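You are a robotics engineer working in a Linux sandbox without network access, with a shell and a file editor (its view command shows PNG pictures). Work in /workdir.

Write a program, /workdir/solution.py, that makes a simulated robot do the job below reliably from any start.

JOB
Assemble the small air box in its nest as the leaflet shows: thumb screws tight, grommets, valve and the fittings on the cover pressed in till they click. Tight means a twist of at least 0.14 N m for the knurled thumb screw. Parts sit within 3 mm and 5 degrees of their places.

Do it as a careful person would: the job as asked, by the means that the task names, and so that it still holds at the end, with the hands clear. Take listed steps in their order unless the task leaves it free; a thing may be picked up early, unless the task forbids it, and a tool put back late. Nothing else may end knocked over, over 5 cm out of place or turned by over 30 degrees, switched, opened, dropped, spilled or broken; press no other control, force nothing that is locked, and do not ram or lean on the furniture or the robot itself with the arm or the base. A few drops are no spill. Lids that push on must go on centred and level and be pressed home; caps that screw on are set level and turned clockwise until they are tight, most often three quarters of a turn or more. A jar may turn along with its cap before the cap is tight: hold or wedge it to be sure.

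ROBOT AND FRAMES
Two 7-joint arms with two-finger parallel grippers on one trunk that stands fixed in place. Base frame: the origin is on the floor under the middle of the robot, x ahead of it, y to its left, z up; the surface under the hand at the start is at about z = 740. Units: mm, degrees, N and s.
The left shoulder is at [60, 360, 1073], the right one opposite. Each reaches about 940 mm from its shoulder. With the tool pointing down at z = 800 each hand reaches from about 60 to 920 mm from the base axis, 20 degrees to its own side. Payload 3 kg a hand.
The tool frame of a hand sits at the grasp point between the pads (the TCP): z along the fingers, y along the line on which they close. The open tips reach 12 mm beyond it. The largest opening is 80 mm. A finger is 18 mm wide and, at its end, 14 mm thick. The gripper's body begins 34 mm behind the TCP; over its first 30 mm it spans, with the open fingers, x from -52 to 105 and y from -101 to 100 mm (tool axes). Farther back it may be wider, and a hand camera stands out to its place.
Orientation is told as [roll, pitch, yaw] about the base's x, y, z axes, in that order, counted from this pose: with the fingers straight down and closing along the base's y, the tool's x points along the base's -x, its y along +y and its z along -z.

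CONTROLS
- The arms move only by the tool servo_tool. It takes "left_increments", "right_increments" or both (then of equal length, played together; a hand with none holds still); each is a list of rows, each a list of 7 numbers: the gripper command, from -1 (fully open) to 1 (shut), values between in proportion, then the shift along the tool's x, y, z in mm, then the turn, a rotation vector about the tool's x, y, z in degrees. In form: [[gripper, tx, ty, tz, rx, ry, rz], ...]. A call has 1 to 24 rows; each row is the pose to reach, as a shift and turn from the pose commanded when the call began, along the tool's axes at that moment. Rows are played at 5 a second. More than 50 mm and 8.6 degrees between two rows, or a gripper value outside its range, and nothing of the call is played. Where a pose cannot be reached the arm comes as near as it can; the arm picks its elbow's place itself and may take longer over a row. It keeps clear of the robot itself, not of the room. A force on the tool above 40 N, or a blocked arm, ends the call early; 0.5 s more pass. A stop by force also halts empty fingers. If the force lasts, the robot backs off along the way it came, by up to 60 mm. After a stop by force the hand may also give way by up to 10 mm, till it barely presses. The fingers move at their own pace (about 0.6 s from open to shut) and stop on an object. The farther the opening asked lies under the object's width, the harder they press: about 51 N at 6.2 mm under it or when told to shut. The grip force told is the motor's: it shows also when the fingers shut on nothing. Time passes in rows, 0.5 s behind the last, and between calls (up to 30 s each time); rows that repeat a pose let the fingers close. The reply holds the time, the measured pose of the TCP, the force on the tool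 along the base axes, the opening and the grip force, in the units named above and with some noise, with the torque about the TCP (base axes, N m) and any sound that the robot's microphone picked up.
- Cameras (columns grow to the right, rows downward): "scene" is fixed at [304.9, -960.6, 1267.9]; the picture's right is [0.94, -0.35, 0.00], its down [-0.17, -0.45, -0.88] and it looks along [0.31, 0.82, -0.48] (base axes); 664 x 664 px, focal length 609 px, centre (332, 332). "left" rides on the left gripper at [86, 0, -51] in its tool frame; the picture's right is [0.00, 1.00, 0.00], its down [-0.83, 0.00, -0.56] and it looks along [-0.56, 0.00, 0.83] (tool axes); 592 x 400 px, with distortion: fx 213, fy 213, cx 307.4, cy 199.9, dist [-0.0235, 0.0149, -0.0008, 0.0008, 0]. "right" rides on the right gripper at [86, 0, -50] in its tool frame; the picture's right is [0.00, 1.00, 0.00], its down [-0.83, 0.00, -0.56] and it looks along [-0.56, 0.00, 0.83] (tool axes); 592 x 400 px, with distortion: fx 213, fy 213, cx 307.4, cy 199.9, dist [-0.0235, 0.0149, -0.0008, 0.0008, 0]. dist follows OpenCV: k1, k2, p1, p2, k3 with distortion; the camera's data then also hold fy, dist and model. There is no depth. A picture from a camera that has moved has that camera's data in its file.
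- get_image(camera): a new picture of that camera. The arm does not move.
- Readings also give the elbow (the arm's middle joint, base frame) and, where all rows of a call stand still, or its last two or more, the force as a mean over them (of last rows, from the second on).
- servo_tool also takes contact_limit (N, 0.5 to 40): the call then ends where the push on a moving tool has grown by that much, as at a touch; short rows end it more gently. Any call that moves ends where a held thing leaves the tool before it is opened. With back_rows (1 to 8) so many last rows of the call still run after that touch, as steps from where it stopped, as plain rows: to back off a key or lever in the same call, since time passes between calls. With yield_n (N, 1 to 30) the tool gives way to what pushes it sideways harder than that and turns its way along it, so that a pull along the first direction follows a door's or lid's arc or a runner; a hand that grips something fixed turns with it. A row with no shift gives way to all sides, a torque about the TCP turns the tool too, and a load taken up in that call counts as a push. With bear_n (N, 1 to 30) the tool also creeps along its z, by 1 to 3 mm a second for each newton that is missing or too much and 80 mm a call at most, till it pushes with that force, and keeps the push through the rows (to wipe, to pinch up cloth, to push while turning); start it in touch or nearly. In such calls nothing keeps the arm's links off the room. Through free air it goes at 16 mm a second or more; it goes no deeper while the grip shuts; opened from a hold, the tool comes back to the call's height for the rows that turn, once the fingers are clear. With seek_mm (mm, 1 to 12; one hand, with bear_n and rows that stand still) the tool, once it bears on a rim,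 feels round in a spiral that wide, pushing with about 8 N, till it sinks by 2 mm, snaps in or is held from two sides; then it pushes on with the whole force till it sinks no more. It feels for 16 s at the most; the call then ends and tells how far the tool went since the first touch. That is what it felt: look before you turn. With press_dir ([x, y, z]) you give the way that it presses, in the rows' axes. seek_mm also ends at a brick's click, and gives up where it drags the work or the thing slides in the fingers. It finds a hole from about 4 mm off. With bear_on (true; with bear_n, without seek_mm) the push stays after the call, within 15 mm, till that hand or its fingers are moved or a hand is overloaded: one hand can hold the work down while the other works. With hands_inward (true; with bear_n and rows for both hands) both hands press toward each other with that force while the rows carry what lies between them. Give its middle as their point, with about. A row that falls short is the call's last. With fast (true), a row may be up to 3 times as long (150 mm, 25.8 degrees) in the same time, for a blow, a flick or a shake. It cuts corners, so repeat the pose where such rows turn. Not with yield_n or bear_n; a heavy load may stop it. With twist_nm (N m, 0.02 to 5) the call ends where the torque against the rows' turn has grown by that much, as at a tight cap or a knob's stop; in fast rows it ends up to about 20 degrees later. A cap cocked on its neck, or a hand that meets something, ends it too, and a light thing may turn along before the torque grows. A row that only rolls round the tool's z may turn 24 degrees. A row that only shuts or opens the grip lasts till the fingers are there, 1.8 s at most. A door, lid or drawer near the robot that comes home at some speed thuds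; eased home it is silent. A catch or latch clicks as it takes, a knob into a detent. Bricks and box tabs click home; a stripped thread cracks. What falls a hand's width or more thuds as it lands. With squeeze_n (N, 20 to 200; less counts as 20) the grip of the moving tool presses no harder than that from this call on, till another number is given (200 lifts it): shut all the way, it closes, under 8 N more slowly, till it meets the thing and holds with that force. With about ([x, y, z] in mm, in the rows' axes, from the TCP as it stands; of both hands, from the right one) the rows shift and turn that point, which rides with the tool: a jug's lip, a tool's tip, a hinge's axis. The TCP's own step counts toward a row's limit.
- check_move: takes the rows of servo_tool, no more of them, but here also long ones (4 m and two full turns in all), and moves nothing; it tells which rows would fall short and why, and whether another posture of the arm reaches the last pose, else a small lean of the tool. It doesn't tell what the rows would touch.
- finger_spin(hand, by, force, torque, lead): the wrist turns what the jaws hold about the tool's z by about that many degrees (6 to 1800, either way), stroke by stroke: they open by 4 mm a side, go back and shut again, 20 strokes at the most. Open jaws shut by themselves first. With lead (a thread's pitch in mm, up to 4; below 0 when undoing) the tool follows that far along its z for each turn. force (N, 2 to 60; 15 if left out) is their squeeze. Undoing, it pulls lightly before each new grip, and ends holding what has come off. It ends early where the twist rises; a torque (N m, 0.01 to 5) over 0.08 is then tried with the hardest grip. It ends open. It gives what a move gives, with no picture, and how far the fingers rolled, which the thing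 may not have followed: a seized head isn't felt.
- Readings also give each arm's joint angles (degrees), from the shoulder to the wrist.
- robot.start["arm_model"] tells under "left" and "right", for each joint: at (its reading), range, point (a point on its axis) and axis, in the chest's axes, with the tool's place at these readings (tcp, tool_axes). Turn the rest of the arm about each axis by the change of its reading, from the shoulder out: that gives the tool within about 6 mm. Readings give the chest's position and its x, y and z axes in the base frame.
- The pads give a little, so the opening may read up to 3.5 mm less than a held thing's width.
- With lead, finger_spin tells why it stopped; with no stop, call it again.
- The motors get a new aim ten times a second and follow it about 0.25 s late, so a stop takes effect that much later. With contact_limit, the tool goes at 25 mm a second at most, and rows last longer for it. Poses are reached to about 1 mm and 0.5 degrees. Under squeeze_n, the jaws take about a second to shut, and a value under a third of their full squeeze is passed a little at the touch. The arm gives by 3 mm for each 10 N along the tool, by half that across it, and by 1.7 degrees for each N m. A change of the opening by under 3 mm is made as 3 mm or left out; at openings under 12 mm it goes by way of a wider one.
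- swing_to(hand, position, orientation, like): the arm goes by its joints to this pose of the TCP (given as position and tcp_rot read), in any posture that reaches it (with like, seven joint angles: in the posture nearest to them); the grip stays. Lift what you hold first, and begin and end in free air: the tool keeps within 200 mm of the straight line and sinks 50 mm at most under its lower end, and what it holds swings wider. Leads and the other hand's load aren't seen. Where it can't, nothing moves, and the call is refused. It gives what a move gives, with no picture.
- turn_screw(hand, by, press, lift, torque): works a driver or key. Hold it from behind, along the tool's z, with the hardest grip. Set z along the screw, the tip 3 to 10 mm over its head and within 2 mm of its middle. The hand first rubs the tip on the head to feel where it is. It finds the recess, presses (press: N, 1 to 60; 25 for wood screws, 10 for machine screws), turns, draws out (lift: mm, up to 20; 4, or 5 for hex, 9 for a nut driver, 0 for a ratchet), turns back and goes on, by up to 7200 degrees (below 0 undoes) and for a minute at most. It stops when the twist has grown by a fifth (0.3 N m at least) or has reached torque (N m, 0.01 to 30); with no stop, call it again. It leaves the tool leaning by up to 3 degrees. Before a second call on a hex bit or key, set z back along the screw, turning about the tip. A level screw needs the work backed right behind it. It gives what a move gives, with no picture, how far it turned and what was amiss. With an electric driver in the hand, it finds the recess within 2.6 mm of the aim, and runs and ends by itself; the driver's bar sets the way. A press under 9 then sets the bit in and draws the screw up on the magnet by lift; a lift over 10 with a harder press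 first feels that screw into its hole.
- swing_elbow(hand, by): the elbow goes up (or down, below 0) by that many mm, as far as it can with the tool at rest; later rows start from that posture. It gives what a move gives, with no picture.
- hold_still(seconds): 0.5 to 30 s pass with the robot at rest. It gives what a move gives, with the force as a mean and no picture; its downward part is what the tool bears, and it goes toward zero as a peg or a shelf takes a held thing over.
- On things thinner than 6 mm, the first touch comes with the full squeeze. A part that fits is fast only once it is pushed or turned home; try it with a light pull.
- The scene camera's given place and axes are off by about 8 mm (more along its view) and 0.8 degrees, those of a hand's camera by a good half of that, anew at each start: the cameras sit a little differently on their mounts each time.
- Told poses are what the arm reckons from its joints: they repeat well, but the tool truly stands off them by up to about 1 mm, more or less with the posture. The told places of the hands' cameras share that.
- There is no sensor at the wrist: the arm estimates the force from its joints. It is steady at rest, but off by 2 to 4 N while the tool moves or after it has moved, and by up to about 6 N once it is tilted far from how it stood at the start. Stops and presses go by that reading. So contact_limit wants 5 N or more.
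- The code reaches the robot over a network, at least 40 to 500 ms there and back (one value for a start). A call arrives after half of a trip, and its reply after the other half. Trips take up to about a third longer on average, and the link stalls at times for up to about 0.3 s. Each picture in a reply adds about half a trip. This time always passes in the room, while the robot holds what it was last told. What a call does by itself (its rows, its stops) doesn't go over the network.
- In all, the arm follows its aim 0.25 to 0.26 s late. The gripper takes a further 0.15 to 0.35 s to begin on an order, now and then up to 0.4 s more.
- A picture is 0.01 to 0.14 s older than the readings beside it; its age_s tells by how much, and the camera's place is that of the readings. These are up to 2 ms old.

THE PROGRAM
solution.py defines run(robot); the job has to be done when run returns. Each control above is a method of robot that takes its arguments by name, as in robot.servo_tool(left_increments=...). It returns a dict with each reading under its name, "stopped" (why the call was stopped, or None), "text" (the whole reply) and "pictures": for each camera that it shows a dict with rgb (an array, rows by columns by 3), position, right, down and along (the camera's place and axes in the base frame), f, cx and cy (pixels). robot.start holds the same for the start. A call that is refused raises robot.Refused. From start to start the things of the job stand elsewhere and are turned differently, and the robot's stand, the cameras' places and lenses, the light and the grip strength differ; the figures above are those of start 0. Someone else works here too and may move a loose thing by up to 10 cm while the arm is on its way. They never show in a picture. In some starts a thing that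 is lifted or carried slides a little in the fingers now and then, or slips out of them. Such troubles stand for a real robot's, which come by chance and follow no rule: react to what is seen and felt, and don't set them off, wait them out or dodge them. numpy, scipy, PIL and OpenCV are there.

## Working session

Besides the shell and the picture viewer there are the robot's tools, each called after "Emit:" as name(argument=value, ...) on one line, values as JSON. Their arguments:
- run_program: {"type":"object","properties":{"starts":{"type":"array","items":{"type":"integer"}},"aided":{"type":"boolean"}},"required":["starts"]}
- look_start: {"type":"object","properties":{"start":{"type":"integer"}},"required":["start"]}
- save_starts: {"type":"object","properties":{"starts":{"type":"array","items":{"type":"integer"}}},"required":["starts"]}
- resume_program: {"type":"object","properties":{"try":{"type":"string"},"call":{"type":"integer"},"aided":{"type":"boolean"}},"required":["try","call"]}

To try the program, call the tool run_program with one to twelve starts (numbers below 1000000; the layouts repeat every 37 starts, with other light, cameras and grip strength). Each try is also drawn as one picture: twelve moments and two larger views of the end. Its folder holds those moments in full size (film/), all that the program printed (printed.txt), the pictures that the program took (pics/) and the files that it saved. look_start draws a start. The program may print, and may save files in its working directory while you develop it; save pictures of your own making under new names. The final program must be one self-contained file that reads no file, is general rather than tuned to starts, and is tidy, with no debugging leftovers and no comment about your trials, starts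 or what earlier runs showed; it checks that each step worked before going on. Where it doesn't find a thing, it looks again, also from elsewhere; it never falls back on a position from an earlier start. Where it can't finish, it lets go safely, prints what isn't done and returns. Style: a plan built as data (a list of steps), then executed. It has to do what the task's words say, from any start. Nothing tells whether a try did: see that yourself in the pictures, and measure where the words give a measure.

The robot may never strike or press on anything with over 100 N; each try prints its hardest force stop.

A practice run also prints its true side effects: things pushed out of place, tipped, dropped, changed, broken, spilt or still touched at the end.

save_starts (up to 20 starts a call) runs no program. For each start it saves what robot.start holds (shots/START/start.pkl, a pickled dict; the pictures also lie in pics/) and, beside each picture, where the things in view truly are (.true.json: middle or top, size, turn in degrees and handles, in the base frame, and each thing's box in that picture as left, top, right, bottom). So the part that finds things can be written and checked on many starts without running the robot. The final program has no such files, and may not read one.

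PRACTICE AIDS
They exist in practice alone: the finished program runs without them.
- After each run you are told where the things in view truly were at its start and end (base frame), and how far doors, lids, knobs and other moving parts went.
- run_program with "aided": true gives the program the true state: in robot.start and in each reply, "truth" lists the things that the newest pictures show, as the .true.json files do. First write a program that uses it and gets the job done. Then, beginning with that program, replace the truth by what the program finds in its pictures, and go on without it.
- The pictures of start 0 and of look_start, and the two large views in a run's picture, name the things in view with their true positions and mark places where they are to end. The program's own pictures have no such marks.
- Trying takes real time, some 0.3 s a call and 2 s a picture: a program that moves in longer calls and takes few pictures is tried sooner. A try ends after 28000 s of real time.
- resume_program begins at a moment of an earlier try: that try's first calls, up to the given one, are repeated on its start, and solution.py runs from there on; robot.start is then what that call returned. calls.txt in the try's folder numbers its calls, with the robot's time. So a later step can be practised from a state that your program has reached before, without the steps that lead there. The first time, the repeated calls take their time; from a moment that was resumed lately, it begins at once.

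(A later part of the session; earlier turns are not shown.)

```bash
cd /workdir; cat src/50_find.py; cat tools/ed.py; cat /tmp/n.py
```

```text
# ------------------------------------------------------------- finding things

# A colour: red, green and blue as shares of the largest, their tolerance, and the range of the largest.
COLOURS = {
    "blue": ((0.36, 0.54, 1), 0.27, 0.0, 2.0),
    "black": ((1, 1, 1), 0.3, 0.0, 0.68),
    "orange": ((1, 0.5, 0.3), 0.22, 0.2, 2.0),
    "red": ((1, 0.33, 0.28), 0.24, 0.15, 2.0),
    "yellow": ((1, 0.78, 0.36), 0.27, 0.15, 2.0),
    "green": ((0.35, 1, 0.5), 0.38, 0.1, 2.0),
    "rubber": ((0.95, 0.95, 1), 0.3, 0.0, 0.72),
    "grey": ((0.93, 0.95, 1), 0.36, 0.0, 2.0),
}
BENCH = (260, 1040, -680, 680)      # where things may lie: the least and greatest x and y


def has_colour(colours, name):
    hue, tolerance, darkest, lightest = COLOURS[name]
    r, g, b = np.moveaxis(colours, -1, 0)
    value = np.maximum(np.maximum(r, g), b)
    miss = sum(((channel + 0.05) / (value + 0.05) - share) ** 2 for channel, share in zip((r, g, b), hue))
    return (miss < tolerance ** 2) & (value >= darkest) & (value <= lightest)


def lattice(box, heights, step):
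    return np.stack(np.meshgrid(np.arange(box[0], box[1], step), np.arange(box[2], box[3], step), heights,
                                indexing="ij"), -1).astype("f4")


def vote(views, points, test):
    """For each point, the share of the views near it in which test(view, pixels) gives 1; -1 abstains."""
    shape, points = points.shape[:-1], points.reshape(-1, 3)
    yes, asked = np.zeros(len(points)), np.full(len(points), 0.25)
    for view in views:
        distance = np.linalg.norm(points - view.eye.astype("f4"), axis=1)
        i = np.flatnonzero(distance < 380)
        uv = view.project(points[i])
        shown = sample(view.free, uv, cv2.INTER_NEAREST) > 0
        i, answers = i[shown], test(view, uv[shown])
        yes[i] += (answers > 0) * (200 / distance[i]) ** 2
        asked[i] += (answers >= 0) * (200 / distance[i]) ** 2
    return (yes / asked).reshape(shape)


def peaks(values, size, least):
    """The indices of the local maxima, the highest first."""
    at = np.argwhere((values == ndimage.maximum_filter(values, size)) & (values > least))
    return at[np.argsort(-values[tuple(at.T)])]


def nearest_views(thing, views, count=6, others=()):
    """The views that show a thing best."""
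    def worth(view):
        points = skin[view.shows(skin)]
        for other in others:
            points = points[~other.hides(points, view.eye)]
        return (len(points) / len(skin)) ** 0.5 / np.linalg.norm(view.eye - thing.middle)

    skin = thing.skin[::len(thing.shape.skin) // 40]
    worths = {view: worth(view) for view in views if np.linalg.norm(view.eye - thing.middle) < 420}
    return [v for v in sorted(worths, key=worths.get, reverse=True)[:count] if worths[v] > 0.3 * max(worths.values())]


LARGE = {"housing": ("black", 50), "cover": ("black", 10), "grid": ("black", 5), "filter": ("orange", 20)}


def flat_guesses(kind, views, box=BENCH, step=3.5):
    """Poses at which a large thing, flat on the table, would cover a patch of its colour."""
    colour, height = LARGE[kind]
    shape, points = SHAPES[kind], lattice(box, [TABLE + height], step)
    seen = vote(views, points, lambda view, uv: has_colour(view.colours(uv), colour))[..., 0].astype("f4")
    half, yaws, match = int(shape.radius / step) + 5, np.arange(0, 180, 4.0), []
    for yaw in yaws:
        cells = np.round(shape.skin[shape.skin_colours == ""] @ turn(Z, yaw).T / step).astype(int) + half
        inside = np.zeros((2 * half + 1,) * 2, "u1")
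        inside[cells[:, 0], cells[:, 1]] = 1
        around = cv2.dilate(inside, np.ones((7, 7), "u1")) - inside
        match.append(cv2.filter2D(seen, -1, inside / inside.sum() - around / around.sum(), borderType=cv2.BORDER_CONSTANT))
    return [flat(*points[i, j, 0, :2], TABLE, yaws[np.argmax([m[i, j] for m in match])] + flip)
            for i, j in peaks(np.max(match, 0), 21, 0.05)[:4] for flip in (0, 180)]


def find_large(kind, views, others):
    guesses = [Thing(kind, SHAPES[kind], pose) for pose in flat_guesses(kind, views)]
    return max((fit(t, nearest_views(t, views, 4), others, (9, 7, 5, 4, 3, 2), RESTING) for t in guesses),
               key=lambda t: t.score, default=None)


def find_station(views):
    """The housing in its nest and the trays behind it. The cameras' mounts are corrected on them."""
    def blue_behind(pose):
        return vote(views, place(pose, SHAPES["trays"].skin[::9]), lambda v, uv: has_colour(v.colours(uv), "blue")).mean()

    pose = max(flat_guesses("housing", views), key=blue_behind, default=np.eye(4))
    station = [Thing(kind, SHAPES[kind], pose) for kind in ("housing", "trays")]
    if blue_behind(pose) < 0.2:
        return station
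    near = [v for v in views if np.linalg.norm(station[1].skin[::9] - v.eye, axis=1).min() < 270
            or np.linalg.norm(station[0].middle - v.eye) < 270]
    calibrate(station, near)
    return [fit(t, nearest_views(t, near, 8), station, (2, 1.5), RESTING) for t in station]


def find_leaflet(views, station):
    """The leaflet, which stands behind the trays."""
    guess = Thing("leaflet", SHAPES["leaflet"], station @ flat(0, 240, 0))
    near = [v for v in views if np.linalg.norm(v.eye - place(guess.pose, 40 * Z)) < 330]
    near = sorted(near, key=lambda v: -len(seen_edges(guess, v)[0]))[:6]
    return max((fit(guess.at(guess.pose @ flat(x, y, 0)), near, (), (8, 6, 4, 3, 2, 1.5), RESTING)
                for x in range(-28, 29, 7) for y in range(-12, 13, 6)), key=lambda t: t.score)


SCENERY = ("leaflet", "room")
SMALL = {"cap": "red", "valve": "red", "bung": "yellow", "bush": "yellow", "elbow": "green", "straightener": "grey",
         "grommet": "rubber", "screw": "grey", "baffle": "grey", "sensor": "grey"}
LIKELY, CLEAR = 0.3, 0.37       # the scores at which a part is worth a close look, and at which that look bears it out
SURE = {"grommet": 0.58, "screw": 0.42, "sensor": 0.4}      # those at which no better one is sought, if not 0.5
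NOT_ROUND = ("baffle", "elbow", "sensor")
LYING = {"screw": (75, 90), "bush": (80, 90), "grommet": (67, 90), "bung": (62, 98)}       # the tilts at which a part rests on its side, if not only at 90


def covered(view, things, colour=None):
    """Where the things' pieces (those of one colour, if given) lie in the picture."""
    mask = np.zeros(view.rgb.shape[:2], "u1")
    for thing in things:
        for piece in (p for p in thing.shape.solids if colour is None or (p.colour or "") == colour):
            points = place(thing.pose, piece.wire)
            ahead = (points - view.eye) @ view.pose[:3, 2] > 5
            if ahead.any():
                cv2.fillConvexPoly(mask, cv2.convexHull(np.round(view.project(points[ahead])).astype("i4")), 1)
    return mask


def strange(view, known):
    """1 where the picture shows neither the bare table nor a known thing, 0 where it does, -1 where it can't tell."""
    def morph(mask, how, size):
        return cv2.morphologyEx(mask.astype("u1"), how, cv2.getStructuringElement(cv2.MORPH_ELLIPSE, (size, size))) > 0

    colours, edges = view.colours(), view.edges()
    blue, bright = has_colour(colours, "blue"), ~has_colour(colours, "grey")
    trays = covered(view, [t for t in known if t.kind == "trays"])
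    plain = covered(view, [t for t in known if t.kind in ("housing", "cover", "grid", *SCENERY)], "")
    rest = covered(view, [t for t in known if t.kind not in ("trays", "housing", "cover", "grid", *SCENERY)]) \
        | covered(view, known, "card")
    sharp = (np.hypot(edges[..., 0], edges[..., 1]) > 0.035) & ~morph(trays | plain | rest, cv2.MORPH_DILATE, 9)
    dark = has_colour(colours, "rubber") & morph(sharp, cv2.MORPH_DILATE, 11)
    odd = np.where(trays, ~blue, bright | dark | morph(sharp, cv2.MORPH_CLOSE, 11))
    odd = morph(odd & ~(blue & morph(trays, cv2.MORPH_DILATE, 7)), cv2.MORPH_OPEN, 5)
    hidden = morph(plain, cv2.MORPH_DILATE, 3) & ~(bright & odd) | morph(rest, cv2.MORPH_DILATE, 5)
    return np.where(hidden, -1, odd).astype("i2")


def spots(kind, points, weights):
    """The middles of the places where the weights gather, the fullest first."""
    reach, weights = min(SHAPES[kind].radius, 40), weights.copy()
    cells = ((points[:, :2] - points[:, :2].min(0, initial=1e9)) / 3 + 0.5).astype(int)
    while weights.sum() > 1:
        mass = np.zeros(cells.max(0) + 1, "f4")
        np.maximum.at(mass, tuple(cells.T), weights)
        mass = cv2.GaussianBlur(mass, (0, 0), reach / 9, borderType=cv2.BORDER_CONSTANT)[tuple(cells.T)]
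        if mass.max() < 0.04:
            return
        middle = points[np.argmax(mass)]
        share = weights * (1 - np.sum((points - middle)[:, :2] ** 2, 1) / reach ** 2).clip(1e-9)
        yield share @ points / share.sum()
        weights[np.linalg.norm((points - middle)[:, :2], axis=1) < 0.7 * reach] = 0


def sphere(count):
    k = np.arange(count) + 0.5
    return turn(Z, 137.508 * k) @ turn(Y, np.degrees(np.arccos(1 - 2 * k / count)))


@functools.cache
def turns_of(kind):
    """Ways in which a part may lie, the upright one first, and the weights of its edges as seen from all round."""
    shape, yaws = SHAPES[kind], turn(Z, np.arange(0, 360, 6 if kind == "baffle" else 22.5))
    if kind == "baffle":
        turns = yaws[:30]
    elif kind in NOT_ROUND:
        turns = np.concatenate([yaws, (sphere(44)[:, None] @ yaws).reshape(-1, 3, 3)])
    else:
        tilts = (10, 20) if kind in ("cap", "straightener") else LYING.get(kind, [90])
        turns = np.concatenate([[np.eye(3), turn(Y, 180)], sphere(70), *(turn(Z, np.arange(0, 360, 12)) @ turn(Y, a) for a in tilts)])
    eyes = sphere(200)[:, :, 2]
    weights = np.zeros((len(eyes), len(shape.points)), "f4")
    for row, eye in zip(weights, eyes):
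        i, silhouette = shape.outline(shape.middle + 200 * eye)
        row[i] = shape.lengths[i] * np.where(silhouette, 1.0, 0.6)
    return turns, eyes, weights


def guesses_near(kind, centre, floor, views):
    """Poses near a point, between the table and a floor, that put a part's edges on the views' edges; the best first."""
    shape, (turns, eyes, table) = SHAPES[kind], turns_of(kind)
    wide, middle = 3 * round(min(0.45 * shape.radius, 18) / 3), shape.skin.mean(0)
    offsets = (shape.points - middle) @ np.swapaxes(turns, 1, 2)
    tangents = shape.tangents @ np.swapaxes(turns, 1, 2)
    bottom = floor - 21 if floor > TABLE + 21 else TABLE - 2
    shifts = lattice((-wide, wide + 1) * 2, np.arange(bottom + 5, floor + 30, 3) - centre[2], 3).reshape(-1, 3)
    lowest = centre[2] + shifts[:, 2] + offsets[..., 2].min(1)[:, None]
    possible = (lowest > bottom) & (lowest < floor + 3)
    shifts, possible = shifts[possible.any(0)], possible[:, possible.any(0)]
    hits, total = np.zeros(possible.shape, "f4"), np.full((len(turns), 1), 15.0)
    for view in views:
        weights = table[np.argmax((view.eye - centre) @ turns @ eyes.T, axis=1)]
        h, i = np.nonzero(weights)
        uv = view.project(centre + offsets[h, i])
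        along = view.project(centre + offsets[h, i] + 0.1 * tangents[h, i]) - uv
        slant = np.round(np.arctan2(along[:, 0], -along[:, 1]) * 8 / np.pi).astype(int) % 8
        moves = np.round(view.project(centre + shifts) - view.project(centre)).astype(int)
        low, high = np.floor(uv.min(0)) + moves.min(0), np.ceil(uv.max(0)) + moves.max(0) + 1
        if (high - low).max() > 500:
            continue
        contrast = view.edges(np.dstack(np.meshgrid(*map(np.arange, low, high))))
        size = np.hypot(contrast[..., :1], contrast[..., 1:])
        contrast = cv2.GaussianBlur(contrast * size / (size ** 2 + FAINT ** 2), (0, 0), 0.9)
        strength = contrast @ np.array([(np.cos(a), np.sin(a)) for a in np.arange(8) * np.pi / 4], "f4").T
        strides = 8 * np.array([1, strength.shape[1]])
        cells, cell = np.unique(np.round(uv - low).astype(int) @ strides + slant, return_inverse=True)
        moves, move = np.unique(moves @ strides, return_inverse=True)
        template = sparse.csr_matrix((weights[h, i], (h, cell)), (len(turns), len(cells)))
        strength = np.maximum(strength, 0.5 * strength)
        hits += np.hstack([template @ strength.take(cells[:, None] + moves[k:k + 32]) for k in range(0, len(moves), 32)])[:, move]
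        total += weights.sum(1, keepdims=True)
    merits, guesses = possible * hits / total, []
    worth = merits.max(1) * total[:, 0] ** 0.2
    while len(guesses) < 5 and worth.max() > 0:
        h = np.argmax(worth * (turns[:, 2, 2] > 0.999) if not guesses else worth)
        guesses.append(Thing(kind, shape, frame(centre + shifts[np.argmax(merits[h])] - turns[h] @ middle, turns[h]), merits[h].max()))
        worth[(angle(turns[:, :, 2], turns[h, :, 2]) < 25) & ((kind not in NOT_ROUND) | (angle(turns[:, :, 0], turns[h, :, 0]) < 25))] = 0
    return [t for t in guesses if t.score > max(0.7 * merits.max(), 0.1)]


def guesses_in_holes(kind, centre, others):
    """The part standing in a hole near a point, as deep as it goes."""
    shape = SHAPES[kind]
    for other, hole in ((t, h) for t in others if t.kind == "trays" for h in t.shape.holes):
        at = hole.high.mean(0)
        if np.linalg.norm((place(other.pose, at) - centre)[:2]) < 0.5 * shape.radius + 5:
            for yaw in (0, 90, 180, 270) if kind in NOT_ROUND else (0,):
                poses = (flat(*at[:2], z, yaw) for z in np.arange(2, at[2] - 4))
                for pose in itertools.islice((T for T in poses if not other.shape.blocks(place(T, shape.skin), 0.5).any()), 1):
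                    yield Thing(kind, shape, other.pose @ pose)


def judged(thing, views, others, relief):
    """The thing, its score lowered if little of it shows, if its colour is wrong, or if it couldn't lie so."""
    right = seen = 0
    for view in views:
        points, normals = thing.skin[::3], thing.shape.skin_normals[::3] @ thing.pose[:3, :3].T
        keep = (np.sum(normals * unit(view.eye - points), 1) > 0.3) & view.shows(points)
        for other in others:
            keep[keep] = ~other.hides(points[keep], view.eye)
        colours, own = view.colours(view.project(points[keep])), thing.shape.skin_colours[::3][keep]
        right += np.where(own == "blue", has_colour(colours, "blue"), has_colour(colours, SMALL[thing.kind])).sum()
        seen += keep.sum()
    core = place(thing.pose, thing.shape.skin - 1.7 * thing.shape.skin_normals)
    sunk = np.any([thing.skin[:, 2] < TABLE - 2.5] + [o.shape.blocks(place(inverse(o.pose), core), 0.3) for o in others], 0)
    afloat = np.min(thing.skin[:, 2] - relief.at(thing.skin, 2))
    colour, shown = right / (seen + 1), seen / max(len(views), 1) / len(thing.shape.skin[::3])
    thing.score *= min(1, colour / 0.65) * min(1, shown / 0.16) ** 0.5 * np.exp(-8 * sunk.mean() - max(afloat - 3, 0) / 15)
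    return thing


def at_rest(thing, views, others, relief):
    """The thing in a nearby pose in which it could rest on a level floor, if the views bear that out."""
    axis, found = thing.pose[:3, 2], [thing]
    for lean in (a for a in (0, 180, *LYING.get(thing.kind, [90])) if abs(a - tilt(thing.pose)) < 18):
        across = unit(np.cross(Z, axis + 1e-6 * X))
        rest = thing.at(twisted(thing.pose, turn(across, lean - tilt(thing.pose)), thing.middle))
        drop = np.min(rest.skin[:, 2] - relief.at(rest.skin))
        for aside in (0, -3, 3) if thing.kind in ("screw", "bush") and 0 < lean < 180 else (0,):
            guess = rest.at(shifted(rest.pose, aside * across - drop * Z * (abs(drop) < 4)))
            found.append(judged(fit(guess, views, others, (3, 2, 2, 1.5), RESTING if abs(drop) < 4 else LEVEL),
                                views, others, relief))
    return max(found, key=lambda t: t.score * (0.83 if t is thing else 1))


def best_near(kind, centre, views, known, relief):
    """A part's best pose near a point."""
    probe = Thing(kind, SHAPES[kind], frame(centre - SHAPES[kind].middle + 6 * Z))
    others = [t for t in known if np.linalg.norm(t.middle - centre) < t.shape.radius + 50]
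    views = nearest_views(probe, views, 6, others)
    guesses = guesses_near(kind, centre, min(relief.at(centre, 12), centre[2] + 8), views[:4])
    found = [fit(t, views, others, (4, 3, 2, 1.5)) for t in guesses] \
        + [fit(t, views, others, (2, 1.5), LEVEL) for t in guesses_in_holes(kind, centre, others)]
    best = max((judged(t, views, others, relief) for t in found), key=lambda t: t.score, default=probe)
    return at_rest(best, views, others, relief) if best.score > 0.2 else best


def find_small(wanted, views, known, box, refuted=()):
    """The small parts in a region, but for the refuted ones; wanted tells how many of each kind there are at most."""
    def mark(view, uv):
        return sample(marks[view], uv, cv2.INTER_NEAREST)

    def coloured(view, uv):
        return np.where(mark(view, uv) > 0, has_colour(view.colours(uv), SMALL[kind]), mark(view, uv))

    relief, points = Relief(known), lattice(box, [7, 13, 20, 45], 3.0)
    points[..., 2] += relief.at(points) * (1, 1, 1, 0) + (0, 0, 0, TABLE)      # the last is for a screw on its tip
    points = points[(points[..., 2] > relief.at(points)) & (Relief(t for t in known if t.kind in SCENERY).at(points) == TABLE)]
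    marks, found = {view: strange(view, known) for view in views}, []
    points = points[vote(views, points, mark) > 0.3]
    for kind in (k for k in wanted if wanted[k]):
        tries = wanted[kind] + (8 if kind in ("sensor", "baffle", "elbow") else 20)
        guesses, best = [], []
        for centre in itertools.islice(spots(kind, points, vote(views, points, coloured) ** 3 * np.where(points[:, 2] == TABLE + 45, 3 * (kind == "screw"), 1)), tries):
            guesses.append(best_near(kind, centre, views, known + found, relief))
            best = []
            for thing in sorted(guesses, key=lambda t: -t.score):
                if thing.score > LIKELY and all(np.linalg.norm(t.middle - thing.middle) > 11 for t in found + best + [t for t in refuted if t.kind == kind]):
                    best.append(thing)
            if sum(t.score > SURE.get(kind, 0.5) for t in best) >= wanted[kind]:
                break
        for thing in best[:wanted[kind]]:
            found.append(thing)
            points = points[thing.shape.depth(place(inverse(thing.pose), points)) < -7]
    return found

import re
class Ed:
    def __init__(s,p): s.p='/workdir/'+p; s.s=open(s.p).read()
    def __enter__(s): return s
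    def __exit__(s,e,*a):
        if not e: open(s.p,'w').write(s.s)
    def sub(s,a,b):
        assert s.s.count(a)==1,(s.s.count(a),a); s.s=s.s.replace(a,b)
    def method(s,name,new):
        m=re.search(r'    def %s\(.*?(?=\n    def |\n    @|\n\n\S|\Z)'%name,s.s,re.S); assert m,name
        s.s=s.s[:m.start()]+new.lstrip('\n')+s.s[m.end():] if new else s.s[:m.start()]+s.s[m.end()+1:]
    def func(s,name,new):
        m=re.search(r'^def %s\(.*?\n(?=\n\n\S|\n?\Z)'%name,s.s,re.S|re.M); assert m,name
        s.s=s.s[:m.start()]+new.lstrip('\n')+s.s[m.end():] if new else s.s[:m.start()]+s.s[m.end()+2:]
import sys; sys.path.insert(0,'/workdir/tools')
from looks import *
def unseen(p): q=copy.copy(p); q.drawn=False; return q
H=housing(); NEST=Shape(H[:1]+[unseen(p) for p in H[1:] if p.solid]+trays(),3); BOX=Shape([unseen(H[0])]+H[1:],3)
for run in sys.argv[1:]:
  for x in looks(run):
    if x['who'] not in ('grip_screw','insert'): continue
    v=view_of(x); T=things_of(x); h=[t for t in T if t.kind=='housing'][0]; oth=[t for t in T if t.kind not in('housing','trays','room','leaflet') and np.linalg.norm(t.middle-h.middle)<300]
    if x['held']: oth.append(held_of(x))
    tip=place(x['tool'],(0,0,8)); r=[]
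    if np.linalg.norm((tip-h.middle)[:2])>140: continue
    for name,t in [('nest',Thing('nest',NEST,h.pose)),('box',Thing('box',BOX,h.pose))]+[(t.kind,t) for t in T if t.kind=='cover' and t.pose[2,3]>790]+[(t.kind,t) for t in T if t.kind=='screw' and x['who']=='grip_screw' and np.linalg.norm((t.middle-tip)[:2])<5]:
        s=fit(t,[v],[o for o in oth if o is not t]+([h] if name in('cover','screw') else []),(4,3,2,1.5),NEARLY,t)
        p=tip*(1,1,0)+Z*t.pose[2,3]; d=place(s.pose@inverse(t.pose),p)-p
        r.append(f'{name} {d[0]:5.1f}{d[1]:5.1f}{d[2]:5.1f} s{s.score:.2f}')
    print(run[-3:],x['call'],x['side'][0],(x['held'] or ['-'])[0][:5].ljust(5),dT(x['tool']).ljust(9),' | '.join(r))
```

```bash
cd /workdir; cat src/28_hand.py src/30_view.py; cp -r src src_c12
```

```text
# ------------------------------------------------------- the hand and its room

CAMERA = np.array([86.2, 0, -50.4])     # in the tool frame
TIP = 12.0                              # how far the fingers reach beyond the TCP


def finger_boxes(opening):
    """The fingers as boxes (low corner, high corner) in the tool frame."""
    return np.array([((-x, y0, z0), (x, y1, z1))
                     for x, inner, outer, z0, z1 in ((9, 0, 14, -6, TIP), (10, 4, 20, -16, -6), (10.5, 8, 27, -34, -16))
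                     for y0, y1 in ((opening / 2 + inner, opening / 2 + outer), (-opening / 2 - outer, -opening / 2 - inner))])


def box_points(box, step):
    points = np.stack(np.meshgrid(*(np.linspace(a, b, int(np.ceil((b - a) / step)) + 1) for a, b in zip(*box))), -1)
    return points[np.any((points == box[0]) | (points == box[1]), -1)]


@functools.cache
def finger_points(opening):
    return np.vstack([box_points(box, 3.0 if box[1, 2] == TIP else 5.0) for box in finger_boxes(opening)])


BODY_BOXES = (      # the gripper's body, the camera and the wrist, each with a spacing for its points
    (((-16, -92, -41), (16, 92, -34)), 11), (((-21, -101, -100), (21, 101, -49)), 14),
    (((-52, -15, -68), (-30, 15, -44)), 12), (((70, -15, -58), (86, 15, -44)), 12), (((86, -15, -78), (99, 15, -53)), 12),
    (((32, -8, -100), (74, 8, -72)), 14), (((-44, -88, -165), (44, 88, -118)), 32), (((-52, -52, -270), (52, 52, -185)), 35))
BODY = np.vstack([box_points(box, step) for box, step in BODY_BOXES])
HULL = np.vstack([box_points(box, 11) for box, _ in BODY_BOXES] + [finger_points(50)[::5]])


def fingertips(points, leans):
    """Tool poses, turned every way, that put the shut fingertips on points: flat, or with an edge where the hand leans."""
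    R = (turn(Z, np.arange(0, 360, 15))[:, None] @ turn(Y, np.array(leans)) @ DOWN).reshape(-1, 3, 3)
    touch = TIP * R[:, :, 2] - 9 * np.sign(R[:, 2:, 0].round(2)) * R[:, :, 0]
    return frame(np.reshape(points, (-1, 1, 3)) - touch, R).reshape(-1, 4, 4)


class Relief:
    """The height of the highest thing over each square millimetre of the bench."""

    def __init__(self, things=(), corner=(100, -900), heights=None):
        self.corner = np.array(corner)
        self.heights = np.full((1100, 1900), TABLE, "f4") if heights is None else heights
        self._grown = {0: self.heights}
        for thing in things:
            for piece in thing.shape.solids:
                self.add(piece, thing.pose)

    def near(self, point, things=(), reach=330):
        """The part of the relief around a point, with more things in it."""
        low = np.maximum(np.round(point[:2] - self.corner).astype(int) - reach, 0)
        return Relief(things, self.corner + low, self.heights[low[0]:, low[1]:][:2 * reach, :2 * reach].copy())

    def add(self, piece, pose):
        corners = place(pose, np.vstack([piece.low, piece.high]))[:, :2] - self.corner
        (i0, j0), (i1, j1) = np.clip([corners.min(0), corners.max(0) + 2], 0, self.heights.shape).astype(int)
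        normals = piece.normals @ pose[:3, :3].T
        x, y = np.ogrid[i0:i1, j0:j1]
        top, bottom = np.full((i1 - i0, j1 - j0), np.inf), -np.inf
        for (a, b, c), offset in zip(normals, piece.offsets + normals @ pose[:3, 3]):
            z = (offset - a * (x + self.corner[0]) - b * (y + self.corner[1])) / (c if abs(c) > 1e-6 else 1e-6)
            top, bottom = (np.minimum(top, z), bottom) if c >= -1e-6 else (top, np.maximum(bottom, z))
        self.heights[i0:i1, j0:j1] = np.maximum(self.heights[i0:i1, j0:j1], np.where(top >= bottom, top, TABLE))

    def grown(self, within):
        """The greatest heights within so many mm."""
        if within not in self._grown:
            self._grown[within] = cv2.dilate(self.heights, np.ones((2 * within + 1,) * 2, "u1"))
        return self._grown[within]

    def at(self, points, within=0):
        i, j = ((points[..., k] - self.corner[k] + 0.5).astype("i4").clip(0, self.heights.shape[k] - 1) for k in (0, 1))
        return self.grown(within)[i, j]

    def spare(self, poses, points, within):
        """For each pose, how far the points that ride on it stay above the relief."""
        spare, points = np.zeros(len(poses)), np.c_[points, np.ones(len(points))].T.astype("f4")
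        poses = shifted(poses, -np.r_[self.corner, 0]).astype("f4")
        for first in range(0, len(poses), 100):
            x, y, z = (poses[first:first + 100, k] @ points for k in range(3))
            below = cv2.remap(self.grown(within), y, x, cv2.INTER_NEAREST, borderMode=cv2.BORDER_REPLICATE)
            spare[first:first + 100] = np.min(z - below, 1)
        return spare

    def crowding(self, poses, points, grades):
        """For each pose, the price of the first grade (mm beside, mm below, price) that the points keep."""
        prices, i = np.full(len(poses), np.inf), np.arange(len(poses))
        i = i[self.spare(poses, points[::11], grades[-1][0]) > grades[-1][1]]
        for beside, below, price in reversed(grades):
            i = i[self.spare(poses[i], points, beside) > below]
            prices[i] = price
        return prices


BODY_GRADES = ((12, 6, 0), (8, 3.5, 0.4), (4, 1.5, 1.5))
FINGER_GRADES = ((4, 1.4, 0), (2, 0.9, 0.5), (1, 0.7, 1.5), (0, 0.3, 4))

# ------------------------------------------------------------------ pictures

def sample(image, uv, how=cv2.INTER_LINEAR):
    """The image's values at pixel positions (0 outside it)."""
    at = np.asarray(uv, "f4").reshape(-1, 2)
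    padded = np.pad(at, ((0, -len(at) % 256 or 256), (0, 0))).reshape(-1, 256, 2)
    values = cv2.remap(image, padded, None, how).reshape(-1, *image.shape[2:])
    return values[:len(at)].reshape(uv.shape[:-1] + image.shape[2:])


class Rig:
    """The corrections to an arm's told places: of its camera on the tool, and of the tool in the room."""

    def __init__(self):
        self.mount, self.offset = np.eye(4), np.zeros(3)


class View:
    """A picture from a hand's camera, with the told pose of the tool."""

    def __init__(self, picture, rig, tool, opening):
        self.rgb, self.rig, self.tool, self.opening = picture["rgb"], rig, tool, opening
        u, _, vt = np.linalg.svd(np.array([picture[k] for k in ("right", "down", "along")], float).T)
        self.camera = frame(CAMERA, tool[:3, :3].T @ u @ vt)
        self.f = np.array([picture["f"], picture.get("fy", picture["f"])], float)
        self.centre = np.array([picture["cx"], picture["cy"]], float)
        self.dist = np.array(picture.get("dist", [0] * 5), float)
        self._edges = self._free = self._colours = None

    @property
    def pose(self):
        pose = self.tool @ self.camera @ self.rig.mount
        pose[:3, 3] += self.rig.offset
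        return pose

    @property
    def eye(self):
        return self.pose[:3, 3]

    def from_tool(self, squash=1.0):
        """The same view in the frame of the camera's hand, whose jaws may squash things to a share of their width."""
        view = copy.copy(self)
        view.tool = frame(-self.rig.offset, np.diag([1, squash, 1]))
        return view

    def project(self, points):
        pose = self.pose
        q = (points - pose[:3, 3]) @ pose[:3, :3]
        z = np.maximum(q[..., 2], 1e-3)
        x, y = np.clip(q[..., 0] / z, -2.5, 2.5), np.clip(q[..., 1] / z, -2.5, 2.5)
        k1, k2, p1, p2, k3 = self.dist
        r2 = x * x + y * y
        radial = 1 + r2 * (k1 + r2 * (k2 + r2 * k3))
        return np.stack([x * radial + 2 * p1 * x * y + p2 * (r2 + 2 * x * x),
                         y * radial + p1 * (r2 + 2 * y * y) + 2 * p2 * x * y], -1) * self.f + self.centre

    @property
    def free(self):
        """Where the picture is not covered by the camera's own hand."""
        if self._free is None:
            covered = np.ones(self.rgb.shape[:2], "u1")
            covered[1:352, 1:-1] = 0
            for box in finger_boxes(self.opening):
                corners = self.from_tool().project(np.array(list(itertools.product(*box.T))))
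                cv2.fillConvexPoly(covered, cv2.convexHull(np.round(corners).astype("i4")), 1)
            self._free = 1 - cv2.dilate(covered, np.ones((5, 5), "u1"))
        return self._free

    def shows(self, points):
        return sample(self.free, self.project(points), cv2.INTER_NEAREST) > 0

    def edges(self, uv=None):
        """The relative contrast at pixels, as a vector at twice the gradient's angle."""
        if self._edges is None:
            image = cv2.GaussianBlur(self.rgb.astype("f4"), (0, 0), 0.6)
            gx, gy = (cv2.Scharr(image, -1, *d, scale=1 / 32) for d in ((1, 0), (0, 1)))
            doubled = np.dstack([(gx * gx - gy * gy).mean(2), (2 * gx * gy).mean(2)])
            level = cv2.blur(image.mean(2), (5, 5)) + 60
            doubled /= (np.sqrt(np.hypot(doubled[..., 0], doubled[..., 1]) + 1e-6) * level)[..., None]
            self._edges = (doubled * 1e4).astype("i2")
        return (self._edges if uv is None else sample(self._edges, uv)) * np.float32(1e-4)

    def colours(self, uv=None):
        """The colours at pixels, relative to the bare table in the same light."""
        if self._colours is None:
            image = cv2.GaussianBlur(self.rgb.astype("f4"), (0, 0), 0.7)
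            grey = image[:260:4, ::4].reshape(-1, 3)
            grey = grey[grey.min(1) >= min(0.72, np.percentile(grey.min(1) / (grey.max(1) + 1), 90)) * grey.max(1)]
            image /= np.median(grey[grey.sum(1) >= np.percentile(grey.sum(1), 60)], 0) + 1
            light = cv2.morphologyEx(cv2.blur(image.max(2), (5, 5)), cv2.MORPH_CLOSE, np.ones((51, 51), "u1"))
            self._colours = (160 * image / cv2.blur(light, (15, 15)).clip(0.65, 1.2)[..., None]).clip(0, 255).astype("u1")
        return (self._colours if uv is None else sample(self._colours, uv)) / np.float32(160)


FAINT = 0.02        # the relative contrast at which an edge counts half


@dataclass(eq=False)
class Thing:
    kind: str
    shape: Shape
    pose: np.ndarray
    score: float = 0.0

    @property
    def middle(self):
        return place(self.pose, self.shape.middle)

    @property
    def skin(self):
        return place(self.pose, self.shape.skin)

    def at(self, pose):
        return Thing(self.kind, self.shape, pose, self.score)

    def hides(self, points, eye):
        back = inverse(self.pose)
        sight, middle = unit(points - eye), self.middle - eye
        near = np.flatnonzero((np.linalg.norm(np.cross(sight, middle), axis=1) < self.shape.radius)
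                              & (np.linalg.norm(points - eye, axis=1) > np.linalg.norm(middle) - self.shape.radius))
        hidden = np.zeros(len(points), bool)
        hidden[near] = self.shape.hides(place(back, points[near]), place(back, eye))
        return hidden


def seen_edges(thing, view, others=()):
    """The thing's edge samples that a view should show, and the weight of each."""
    i, silhouette = thing.shape.outline(place(inverse(thing.pose), view.eye))
    points = place(thing.pose, thing.shape.points[i])
    keep = view.shows(points)
    for other in others:
        keep[keep] = ~other.hides(points[keep], view.eye)
    return i[keep], (thing.shape.lengths[i] * np.where(silhouette, 1.0, 0.6))[keep]


def edge_pixels(thing, view, i):
    """Edge samples as points, pixels, normals in the picture and pixels per mm along those normals."""
    points = place(thing.pose, thing.shape.points[i])
    uv = view.project(points)
    slopes = np.stack([view.project(points + 0.1 * axis) - uv for axis in (X, Y, Z)], -1) * 10
    along = unit(np.einsum("nij,nj->ni", slopes, thing.shape.tangents[i] @ thing.pose[:3, :3].T))
    normals = np.c_[-along[:, 1], along[:, 0]]
    return points, uv, normals, np.einsum("ni,nij->nj", normals, slopes)


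def doubled(normals):
    return np.stack([normals[..., 0] ** 2 - normals[..., 1] ** 2, 2 * normals[..., 0] * normals[..., 1]], -1)


def match_edges(thing, view, i, reach):
    """Looks for each edge sample across its line: its point, pixels per mm, offset in pixels and strength."""
    points, uv, normals, slopes = edge_pixels(thing, view, i)
    steps = np.arange(-np.ceil(reach) - 1, np.ceil(reach) + 2)
    contrast = np.sum(view.edges(uv[:, None] + normals[:, None] * steps[:, None])
                      * doubled(normals)[:, None], -1).clip(0)
    before, here, after = contrast[:, :-2], contrast[:, 1:-1], contrast[:, 2:]
    strength = np.where((here >= before) & (here > after), here ** 2 / (here ** 2 + FAINT ** 2), 0)
    offsets = steps[1:-1] + 0.5 * (after - before) / np.maximum(2 * here - before - after, 1e-6)
    best = np.argmax(strength * (0.3 + here) / (1 + (offsets / (0.6 * reach)) ** 2), axis=1)
    rows = np.arange(len(i))
    return points, slopes, offsets[rows, best].clip(-reach - 1, reach + 1), strength[rows, best]


def robust_solve(J, offsets, weights, scale, prior, wish=0.0):
    """Least squares with outliers weighed down; prior is each unknown's stiffness toward its wish."""
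    x = np.zeros(J.shape[1])
    for _ in range(3):
        w = weights / (1 + ((offsets - J @ x) / scale) ** 2) ** 2
        x = np.linalg.solve(J.T @ (J * w[:, None]) + np.diag(prior), J.T @ (w * offsets) + prior * wish)
    return x


def motion_rows(points, slopes, about):
    """Pixels per mm of shift and per degree of turn about a point."""
    return np.c_[slopes, np.radians(np.cross(points - about, slopes))]


def nudged(T, x, about):
    return shifted(twisted(T, turn(unit(x[3:]), np.linalg.norm(x[3:])), about), x[:3])


ANY_WAY = np.array([1, 1, 1, 0.1, 0.1, 0.1]) * 0.3      # stiffness against shifts and turns in a fit
LEVEL = np.array([0.3, 0.3, 0.3, 1e9, 1e9, 0.03])
RESTING = np.array([0.3, 0.3, 1e9, 1e9, 1e9, 0.03])
SLIDING = np.array([1, 1, 1e9, 1e9, 1e9, 1])
NEARLY = np.array([3, 3, 10, 1e9, 1e9, 3])
IN_JAWS = np.array([6, 3, 1.5, 1, 0.15, 1])             # in the tool frame


def fit(thing, views, others=(), reaches=(6, 4, 3, 2, 1.5), stiff=ANY_WAY, anchor=None):
    """The thing moved onto the edges in the views, and drawn toward the anchor's pose if there is one.
    Its score is the share of its edges that are there."""
    thing = thing.at(thing.pose)
    others = [o for o in others if o is not thing]
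    seen = looked_from = None
    for reach in reaches:
        if seen is None or gap(looked_from, thing.pose)[0] > 3 or gap(looked_from, thing.pose)[1] > 4:
            seen, looked_from = [(v, *seen_edges(thing, v, others)) for v in views], thing.pose
            seen = [s for s in seen if len(s[1]) > 5]
        if not seen:
            thing.score = 0.0
            return thing
        points, slopes, offsets, strength = map(np.concatenate,
                                                zip(*(match_edges(thing, v, i, reach) for v, i, _ in seen)))
        weights = np.concatenate([w for _, _, w in seen])
        J = motion_rows(points, slopes, thing.middle)
        wish = np.r_[anchor.middle - thing.middle, rotvec(anchor.pose[:3, :3] @ thing.pose[:3, :3].T)] if anchor else 0.0
        x = robust_solve(J, offsets, weights * strength, max(0.7 * reach, 1.0), stiff, wish)
        thing.pose = nudged(thing.pose, x, thing.middle)
    thing.score = np.sum(weights * strength * np.exp(-0.5 * ((offsets - J @ x) / 0.8) ** 2)) / (weights.sum() + 15)
    return thing


def pad_edges():
    """Edges of the dark pads on the open fingers, in the tool frame."""
    lines = np.array([((9, 41.5, 9.4), (9, 47, 9.4)), ((9, 49.1, -4), (9, 49.1, 7)),
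                      ((-9, 41.5, -5.2), (-9, 46.5, -5.2)), ((6, 48.2, -5.6), (-7, 48.2, -5.6))])
    a, b = np.concatenate([lines, lines * (1, -1, 1)]).transpose(1, 0, 2)
    points = a + (b - a) * np.linspace(0, 1, 5)[:, None, None]
    return Thing("pads", SimpleNamespace(points=points.reshape(-1, 3), tangents=np.tile(unit(b - a), (5, 1))), np.eye(4))


def calibrate(things, views, reaches=(18, 15, 12, 10, 8, 6, 5, 5, 4, 3, 2, 2, 1.5)):
    """Fits things that rest on the table as one, together with the rigs of the views, which also show the pads."""
    rigs, about, pads = list(dict.fromkeys(v.rig for v in views)), things[0].middle, pad_edges()
    prior = np.concatenate([RESTING] + [[15.0] * 3 + [300.0] * 3 + [150.0] * 3] * len(rigs))
    seen = [(t, v, *seen_edges(t, v, [o for o in things if o is not t])) for t in things for v in views]
    seen, on_pads = [s for s in seen if len(s[2]) > 20], []
    for rig in rigs:
        view = next(v for v in views if v.rig is rig).from_tool()
        view.rgb, view._edges = sum(v.rgb / np.float32(sum(w.rig is rig for w in views)) for v in views if v.rig is rig), None
        on_pads.append((pads, view, np.arange(len(pads.shape.points)), 100))
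    for reach in reaches:
        rows = []
        for thing, view, i, weights in seen + on_pads * (reach < 6):
            if thing is pads:
                view.tool = frame(-view.rig.offset)
            points, slopes, offsets, strength = match_edges(thing, view, i, reach)
            J, k = np.zeros((len(i), len(prior))), 6 + 9 * rigs.index(view.rig)
            J[:, k:k + 6] = -motion_rows(place(inverse(view.pose), points), slopes @ view.pose[:3, :3], 0)
            if thing is not pads:
                J[:, :6], J[:, k + 6:k + 9] = motion_rows(points, slopes, about), -slopes
            rows.append((J, offsets, weights * strength))
        wish = np.concatenate([np.zeros(6)] + [-np.r_[rig.mount[:3, 3], rotvec(rig.mount[:3, :3]), rig.offset] for rig in rigs])
        x = robust_solve(*map(np.concatenate, zip(*rows)), max(0.7 * reach, 1.0), prior, wish)
        for thing in things:
            thing.pose = nudged(thing.pose, x[:6], about)
        for rig, step in zip(rigs, x[6:].reshape(-1, 9)):
            rig.mount, rig.offset = rig.mount @ nudged(np.eye(4), step[:6], np.zeros(3)), rig.offset + step[6:]
    for view in views:
        view._free = None
```

```bash
cd /workdir; rm -f SEIS; ls runs | tail -40 | tr '\n' ' '; for r in runs/03[0-2]* runs/042* runs/05*; do [ -f $r/log.txt ] && awk -v r=$r '/STEP/{on=($0~/valve|bung|elbow|sensor/); ins=0; if(on&&$0~/press/){ins=1; print r, $0}} /insert/{if(on){ins=1; print r,"insert"}} on&&ins&&/feel|bear|heard|stopped|!!|released/{print}' $r/log.txt; done | cut -c1-130 | sed 's/\[[0-9]* [0-9]*s\]//' | head -150
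```

```text
027_start7 027_start9 028_start0 029_start0 030_start1 031_start1 032_start105 032_start110 032_start74 032_start77 032_start79 032_start81 032_start83 032_start90 033_start77 034_start77 035_start77 036_start77 037_start105 038_start105 039_start105 040_start105 041_start0 042_start113 042_start115 042_start117 042_start119 042_start121 042_start122 042_start123 042_start124 043_start123 044_start123 045_start123 046_start123 047_start123 048_start123 049_start123 050_start123 051_start124 runs/030_start1 insert
     feel 1.4 z776.7 xy[-0.1 -0.1] 
   released at [-119.5  142.1   13.4] tilt 0.4
     feel 0.7 z778.3 xy[ 0.  -0.1] 
runs/030_start1 insert
     feel 6.0 z861.0 xy[-0.2 -0.5] touch
      stopped: stopped in row 3 (left hand): it sank and bears again, or is held from two sides; the commanded pose is 
     bear(20, 3){'seek_mm': 3} d[-0.1  0.  -5.4] z855.6 F[-1.1 -0.5  0.4]
   released at [-57.1 -22.8  89.2] tilt 0.4
runs/030_start1  STEP 34 press elbow try 1 cpu 15
     feel 5.6 z871.6 xy[ 0.6 -0.1] touch
      heard snap
     bear(30, 8) d[-0.4 -0.2 -1.4] z870.2 F[-10.    7.6  29.2]
runs/030_start1 insert
     feel 0.7 z853.4 xy[ 0.8 -0.6] 
   released at [-12.1 -16.9  89.7] tilt 0.5
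runs/030_start1  STEP 36 press sensor try 1 cpu 108
     feel 5.1 z865.8 xy[ 0.2 -0. ] touch
      heard snap
     bear(30, 8) d[-0.3 -0.2 -1.4] z864.4 F[-6.  -6.  29.2]
runs/032_start105 insert
 !! fit_part: the valve can't be fitted with this grasp
     feel 1.9 z762.1 xy[ 0.6 -0.6] touch
   released at [  10.1 -239.4   -0.1] tilt 0.2
runs/032_start105 insert
     feel 4.5 z779.2 xy[0.  0.2] touch
      heard snap
      stopped: stopped in row 3 (left hand): it sank and bears again, or is held from two sides; the commanded pose is 
     bear(20, 3){'seek_mm': 3} d[ 0.5 -0.9 -6.6] z772.6 F[ 0.3 -0.1  0.9]
   released at [-55.8 -21.8  10.3] tilt 0.9
runs/032_start105  STEP 15 press valve try 1 cpu 89
     feel 4.6 z782.6 xy[-0.5  0.3] touch
     bear(30, 8) d[ 0.3 -0.1 -0.2] z782.4 F[-10.6   6.8  28.1]
runs/032_start110 insert
 !! fit_part: the valve can't be fitted with this grasp
     feel 2.8 z760.6 xy[0.1 0.2] touch
   released at [  29.9 -240.     0.8] tilt 0.1
runs/032_start110 insert
     feel 6.1 z779.9 xy[ 0.4 -0.4] touch
      stopped: stopped in row 3 (left hand): it sank and bears again, or is held from two sides; the commanded pose is n
     bear(20, 3){'seek_mm': 3} d[ 0.2  1.6 -3.9] z776.0 F[-0.3  2.4  2.9]
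   released at [-57.2 -21.4  14.2] tilt 1.6
runs/032_start110  STEP 15 press valve try 1 cpu 59
     feel 8.3 z786.3 xy[-0.2  0.2] touch
      heard snap
     bear(30, 8) d[-0.4 -0.7 -4. ] z782.3 F[-11.4   5.   30.2]
runs/032_start110  STEP 15 press valve try 2 cpu 96
runs/032_start74 insert
     feel 6.2 z780.0 xy[0. 0.] touch
      stopped: stopped in row 3 (left hand): it sank and bears again, or is held from two sides; the commanded pose is n
     bear(20, 3){'seek_mm': 3} d[ 1.5 -2.9 -5.6] z774.4 F[-0.2  0.6  0.7]
   released at [-54.2 -20.8  12.8] tilt 1.9
runs/032_start74  STEP 15 press valve try 1 cpu 61
     feel 10.5 z788.5 xy[0.1 0.6] touch
     bear(30, 8) d[ 1.2 -0.6 -0.9] z787.6 F[-8.2  8.3 29.2]
     bear(15,) d[-0.2  0.   0.2] z787.8 F[-3.8  4.5 15. ]
      stopped: stopped in row 14 (left hand): the force on the tool passed its limit at 41 N (the readings are from afte
     bear(8,) d[-0.2 -0.3 -0.7] z788.0 F[-1.8  3.2  7.8]
     bear(15,) d[ 0.5  0.1 -0.2] z787.8 F[-3.6  6.3 14.2]
      stopped: stopped in row 6 (left hand): the force on the tool passed its limit at 44 N (the readings are from after
     bear(8,) d[0. 0. 0.] z787.2 F[-2.6  3.9  7.7]
     bear(15,) d[ 0.  -0.1 -0.2] z787.0 F[-5.1  6.1 14.2]
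      heard snap
      stopped: stopped in row 3 (left hand): the force on the tool passed its limit at 41 N (the readings are from after
     bear(8,) d[-0.1  0.1  0. ] z781.7 F[-2.3  0.4  8.4]
runs/032_start74  STEP 15 press valve try 2 cpu 97
runs/032_start74 insert
     feel 5.9 z857.2 xy[-0.3  0.8] touch
      stopped: stopped in row 3 (right hand): it sank and bears again, or is held from two sides; the commanded pose i
     bear(20, 3){'seek_mm': 3} d[ 0.4  1.8 -4.2] z853.0 F[-0.1 -0.5  1.1]
   released at [-48.5  27.7  90. ] tilt 1.8
runs/032_start74  STEP 32 press bung try 1 cpu 99
     feel 7.5 z864.2 xy[0.  0.5] touch
      heard snap
     bear(30, 8) d[-0.2 -0.1 -4. ] z860.2 F[-8.8 -6.1 29.2]
runs/032_start74 insert
     feel 2.0 z776.5 xy[-0.2 -0. ] 
   released at [-119.6  142.    13.8] tilt 0.2
     feel -0.1 z777.7 xy[1.1 0.6] 
runs/032_start74 insert
     feel 7.3 z861.7 xy[-0.1  0.1] touch
      stopped: stopped in row 3 (left hand): it sank and bears again, or is held from two sides; the commanded pose is
     bear(20, 3){'seek_mm': 3} d[-0.8  0.3 -5.9] z855.8 F[0.5 1.6 3.2]
   released at [-58.2 -22.9  89.5] tilt 0.5
runs/032_start74  STEP 34 press elbow try 1 cpu 112
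     feel 4.8 z871.2 xy[ 0.5 -0.2] touch
      heard snap
     bear(30, 8) d[ 0.4  0.3 -1. ] z870.2 F[-6.4  7.4 29.7]
runs/032_start74 insert
     feel 6.4 z860.5 xy[-0.1  0.1] touch
      heard snap
      stopped: stopped in row 3 (right hand): it sank and bears again, or is held from two sides; the commanded pose i
     bear(20, 3){'seek_mm': 3} d[-0.8 -0.7 -9.2] z851.3 F[1.7 0.3 0.3]
   released at [-11.  -17.6  86.4] tilt 0.4
runs/032_start74  STEP 36 press sensor try 1 cpu 114
     feel 3.6 z864.5 xy[ 0.9 -0. ] touch
     bear(30, 8) d[ 0.3  0.3 -0.1] z864.4 F[-10.3  -7.7  31.1]
runs/032_start77 insert
     feel 5.9 z778.8 xy[0.3 0.2] touch
      stopped: stopped in row 3 (left hand): it sank and bears again, or is held from two sides; the commanded pose is n
     bear(20, 3){'seek_mm': 3} d[ 1.6  0.5 -3.9] z774.9 F[ 0.9 -0.5  0. ]
   released at [-56.4 -20.8  13.9] tilt 1.4
runs/032_start77  STEP 15 press valve try 1 cpu 44
     feel 7.3 z785.3 xy[ 0.  -0.1] touch
      heard snap
     bear(30, 8) d[-0.4 -0.4 -3.3] z782.0 F[-13.5   5.1  30.9]
runs/032_start83 insert
     feel 7.8 z782.4 xy[0.1 0.5] touch
      heard snap
      stopped: stopped in row 3 (left hand): it sank and bears again, or is held from two sides; the commanded pose is 
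     bear(20, 3){'seek_mm': 3} d[ 0.   0.4 -9.2] z773.2 F[-3.1  0.   0.4]
   released at [-56.3 -23.   11.4] tilt 0.9
runs/032_start83  STEP 15 press valve try 1 cpu 73
     feel 4.8 z782.8 xy[ 0.4 -0.2] touch
     bear(30, 8) d[ 1.1 -0.7 -0.5] z782.3 F[-12.1   6.6  28.2]
runs/032_start83 insert
     feel 4.0 z855.6 xy[0.6 0.6] touch
      stopped: stopped in row 3 (right hand): it sank and bears again, or is held from two sides; the commanded pose i
     bear(20, 3){'seek_mm': 3} d[ 0.6  0.8 -3.2] z852.4 F[-0.4  1.2 -2.8]
   released at [-48.   28.8  89.1] tilt 0.7
runs/032_start83  STEP 32 press bung try 1 cpu 152
     feel 6.7 z862.9 xy[0.6 0.6] touch
      heard snap
     bear(30, 8) d[ 0.8 -0.2 -3.2] z859.7 F[-9.2 -6.9 30.1]
runs/032_start83 insert
 !! fit_part: the elbow can't be fitted with this grasp
     feel 1.9 z761.3 xy[-0.1  0.4] touch
   released at [  32.3 -240.6    9.2] tilt 90.0
runs/032_start83 insert
 !! fit_part: the elbow can't be fitted with this grasp
     feel 2.2 z761.6 xy[0.3 0.7] touch
   released at [-275.5  -28.1    9.4] tilt 89.8
runs/032_start83 insert
     feel 8.2 z861.3 xy[-0.1  0.5] touch
      stopped: stopped in row 3 (left hand): it sank and bears again, or is held from two sides; the commanded pose is
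     bear(20, 3){'seek_mm': 3} d[ 0.   2.  -5.1] z856.2 F[-2.1 -2.8  2.2]
   released at [-59.4 -21.7  91.1] tilt 2.3
runs/032_start83  STEP 34 press elbow try 1 cpu 167
     feel 6.1 z871.9 xy[0.  0.2] touch
      heard snap
     bear(30, 8) d[ 0.  -0.1 -1.3] z870.6 F[-12.9   8.   30.5]
runs/032_start83 insert
     feel 7.5 z860.3 xy[ 0.8 -0.5] touch
      heard snap
      stopped: stopped in row 3 (right hand): it sank and bears again, or is held from two sides; the commanded pose i
     bear(20, 3){'seek_mm': 3} d[-1.7 -0.3 -9.2] z851.1 F[ 1.2  0.6 -1.7]
   released at [-11.9 -17.6  87.4] tilt 2.0
runs/032_start83  STEP 36 press sensor try 1 cpu 169
     feel 3.9 z864.2 xy[-0.9  0.5] touch
     bear(30, 8) d[ 0.2  0.  -0.1] z864.1 F[-10.9  -5.4  30.2]
```

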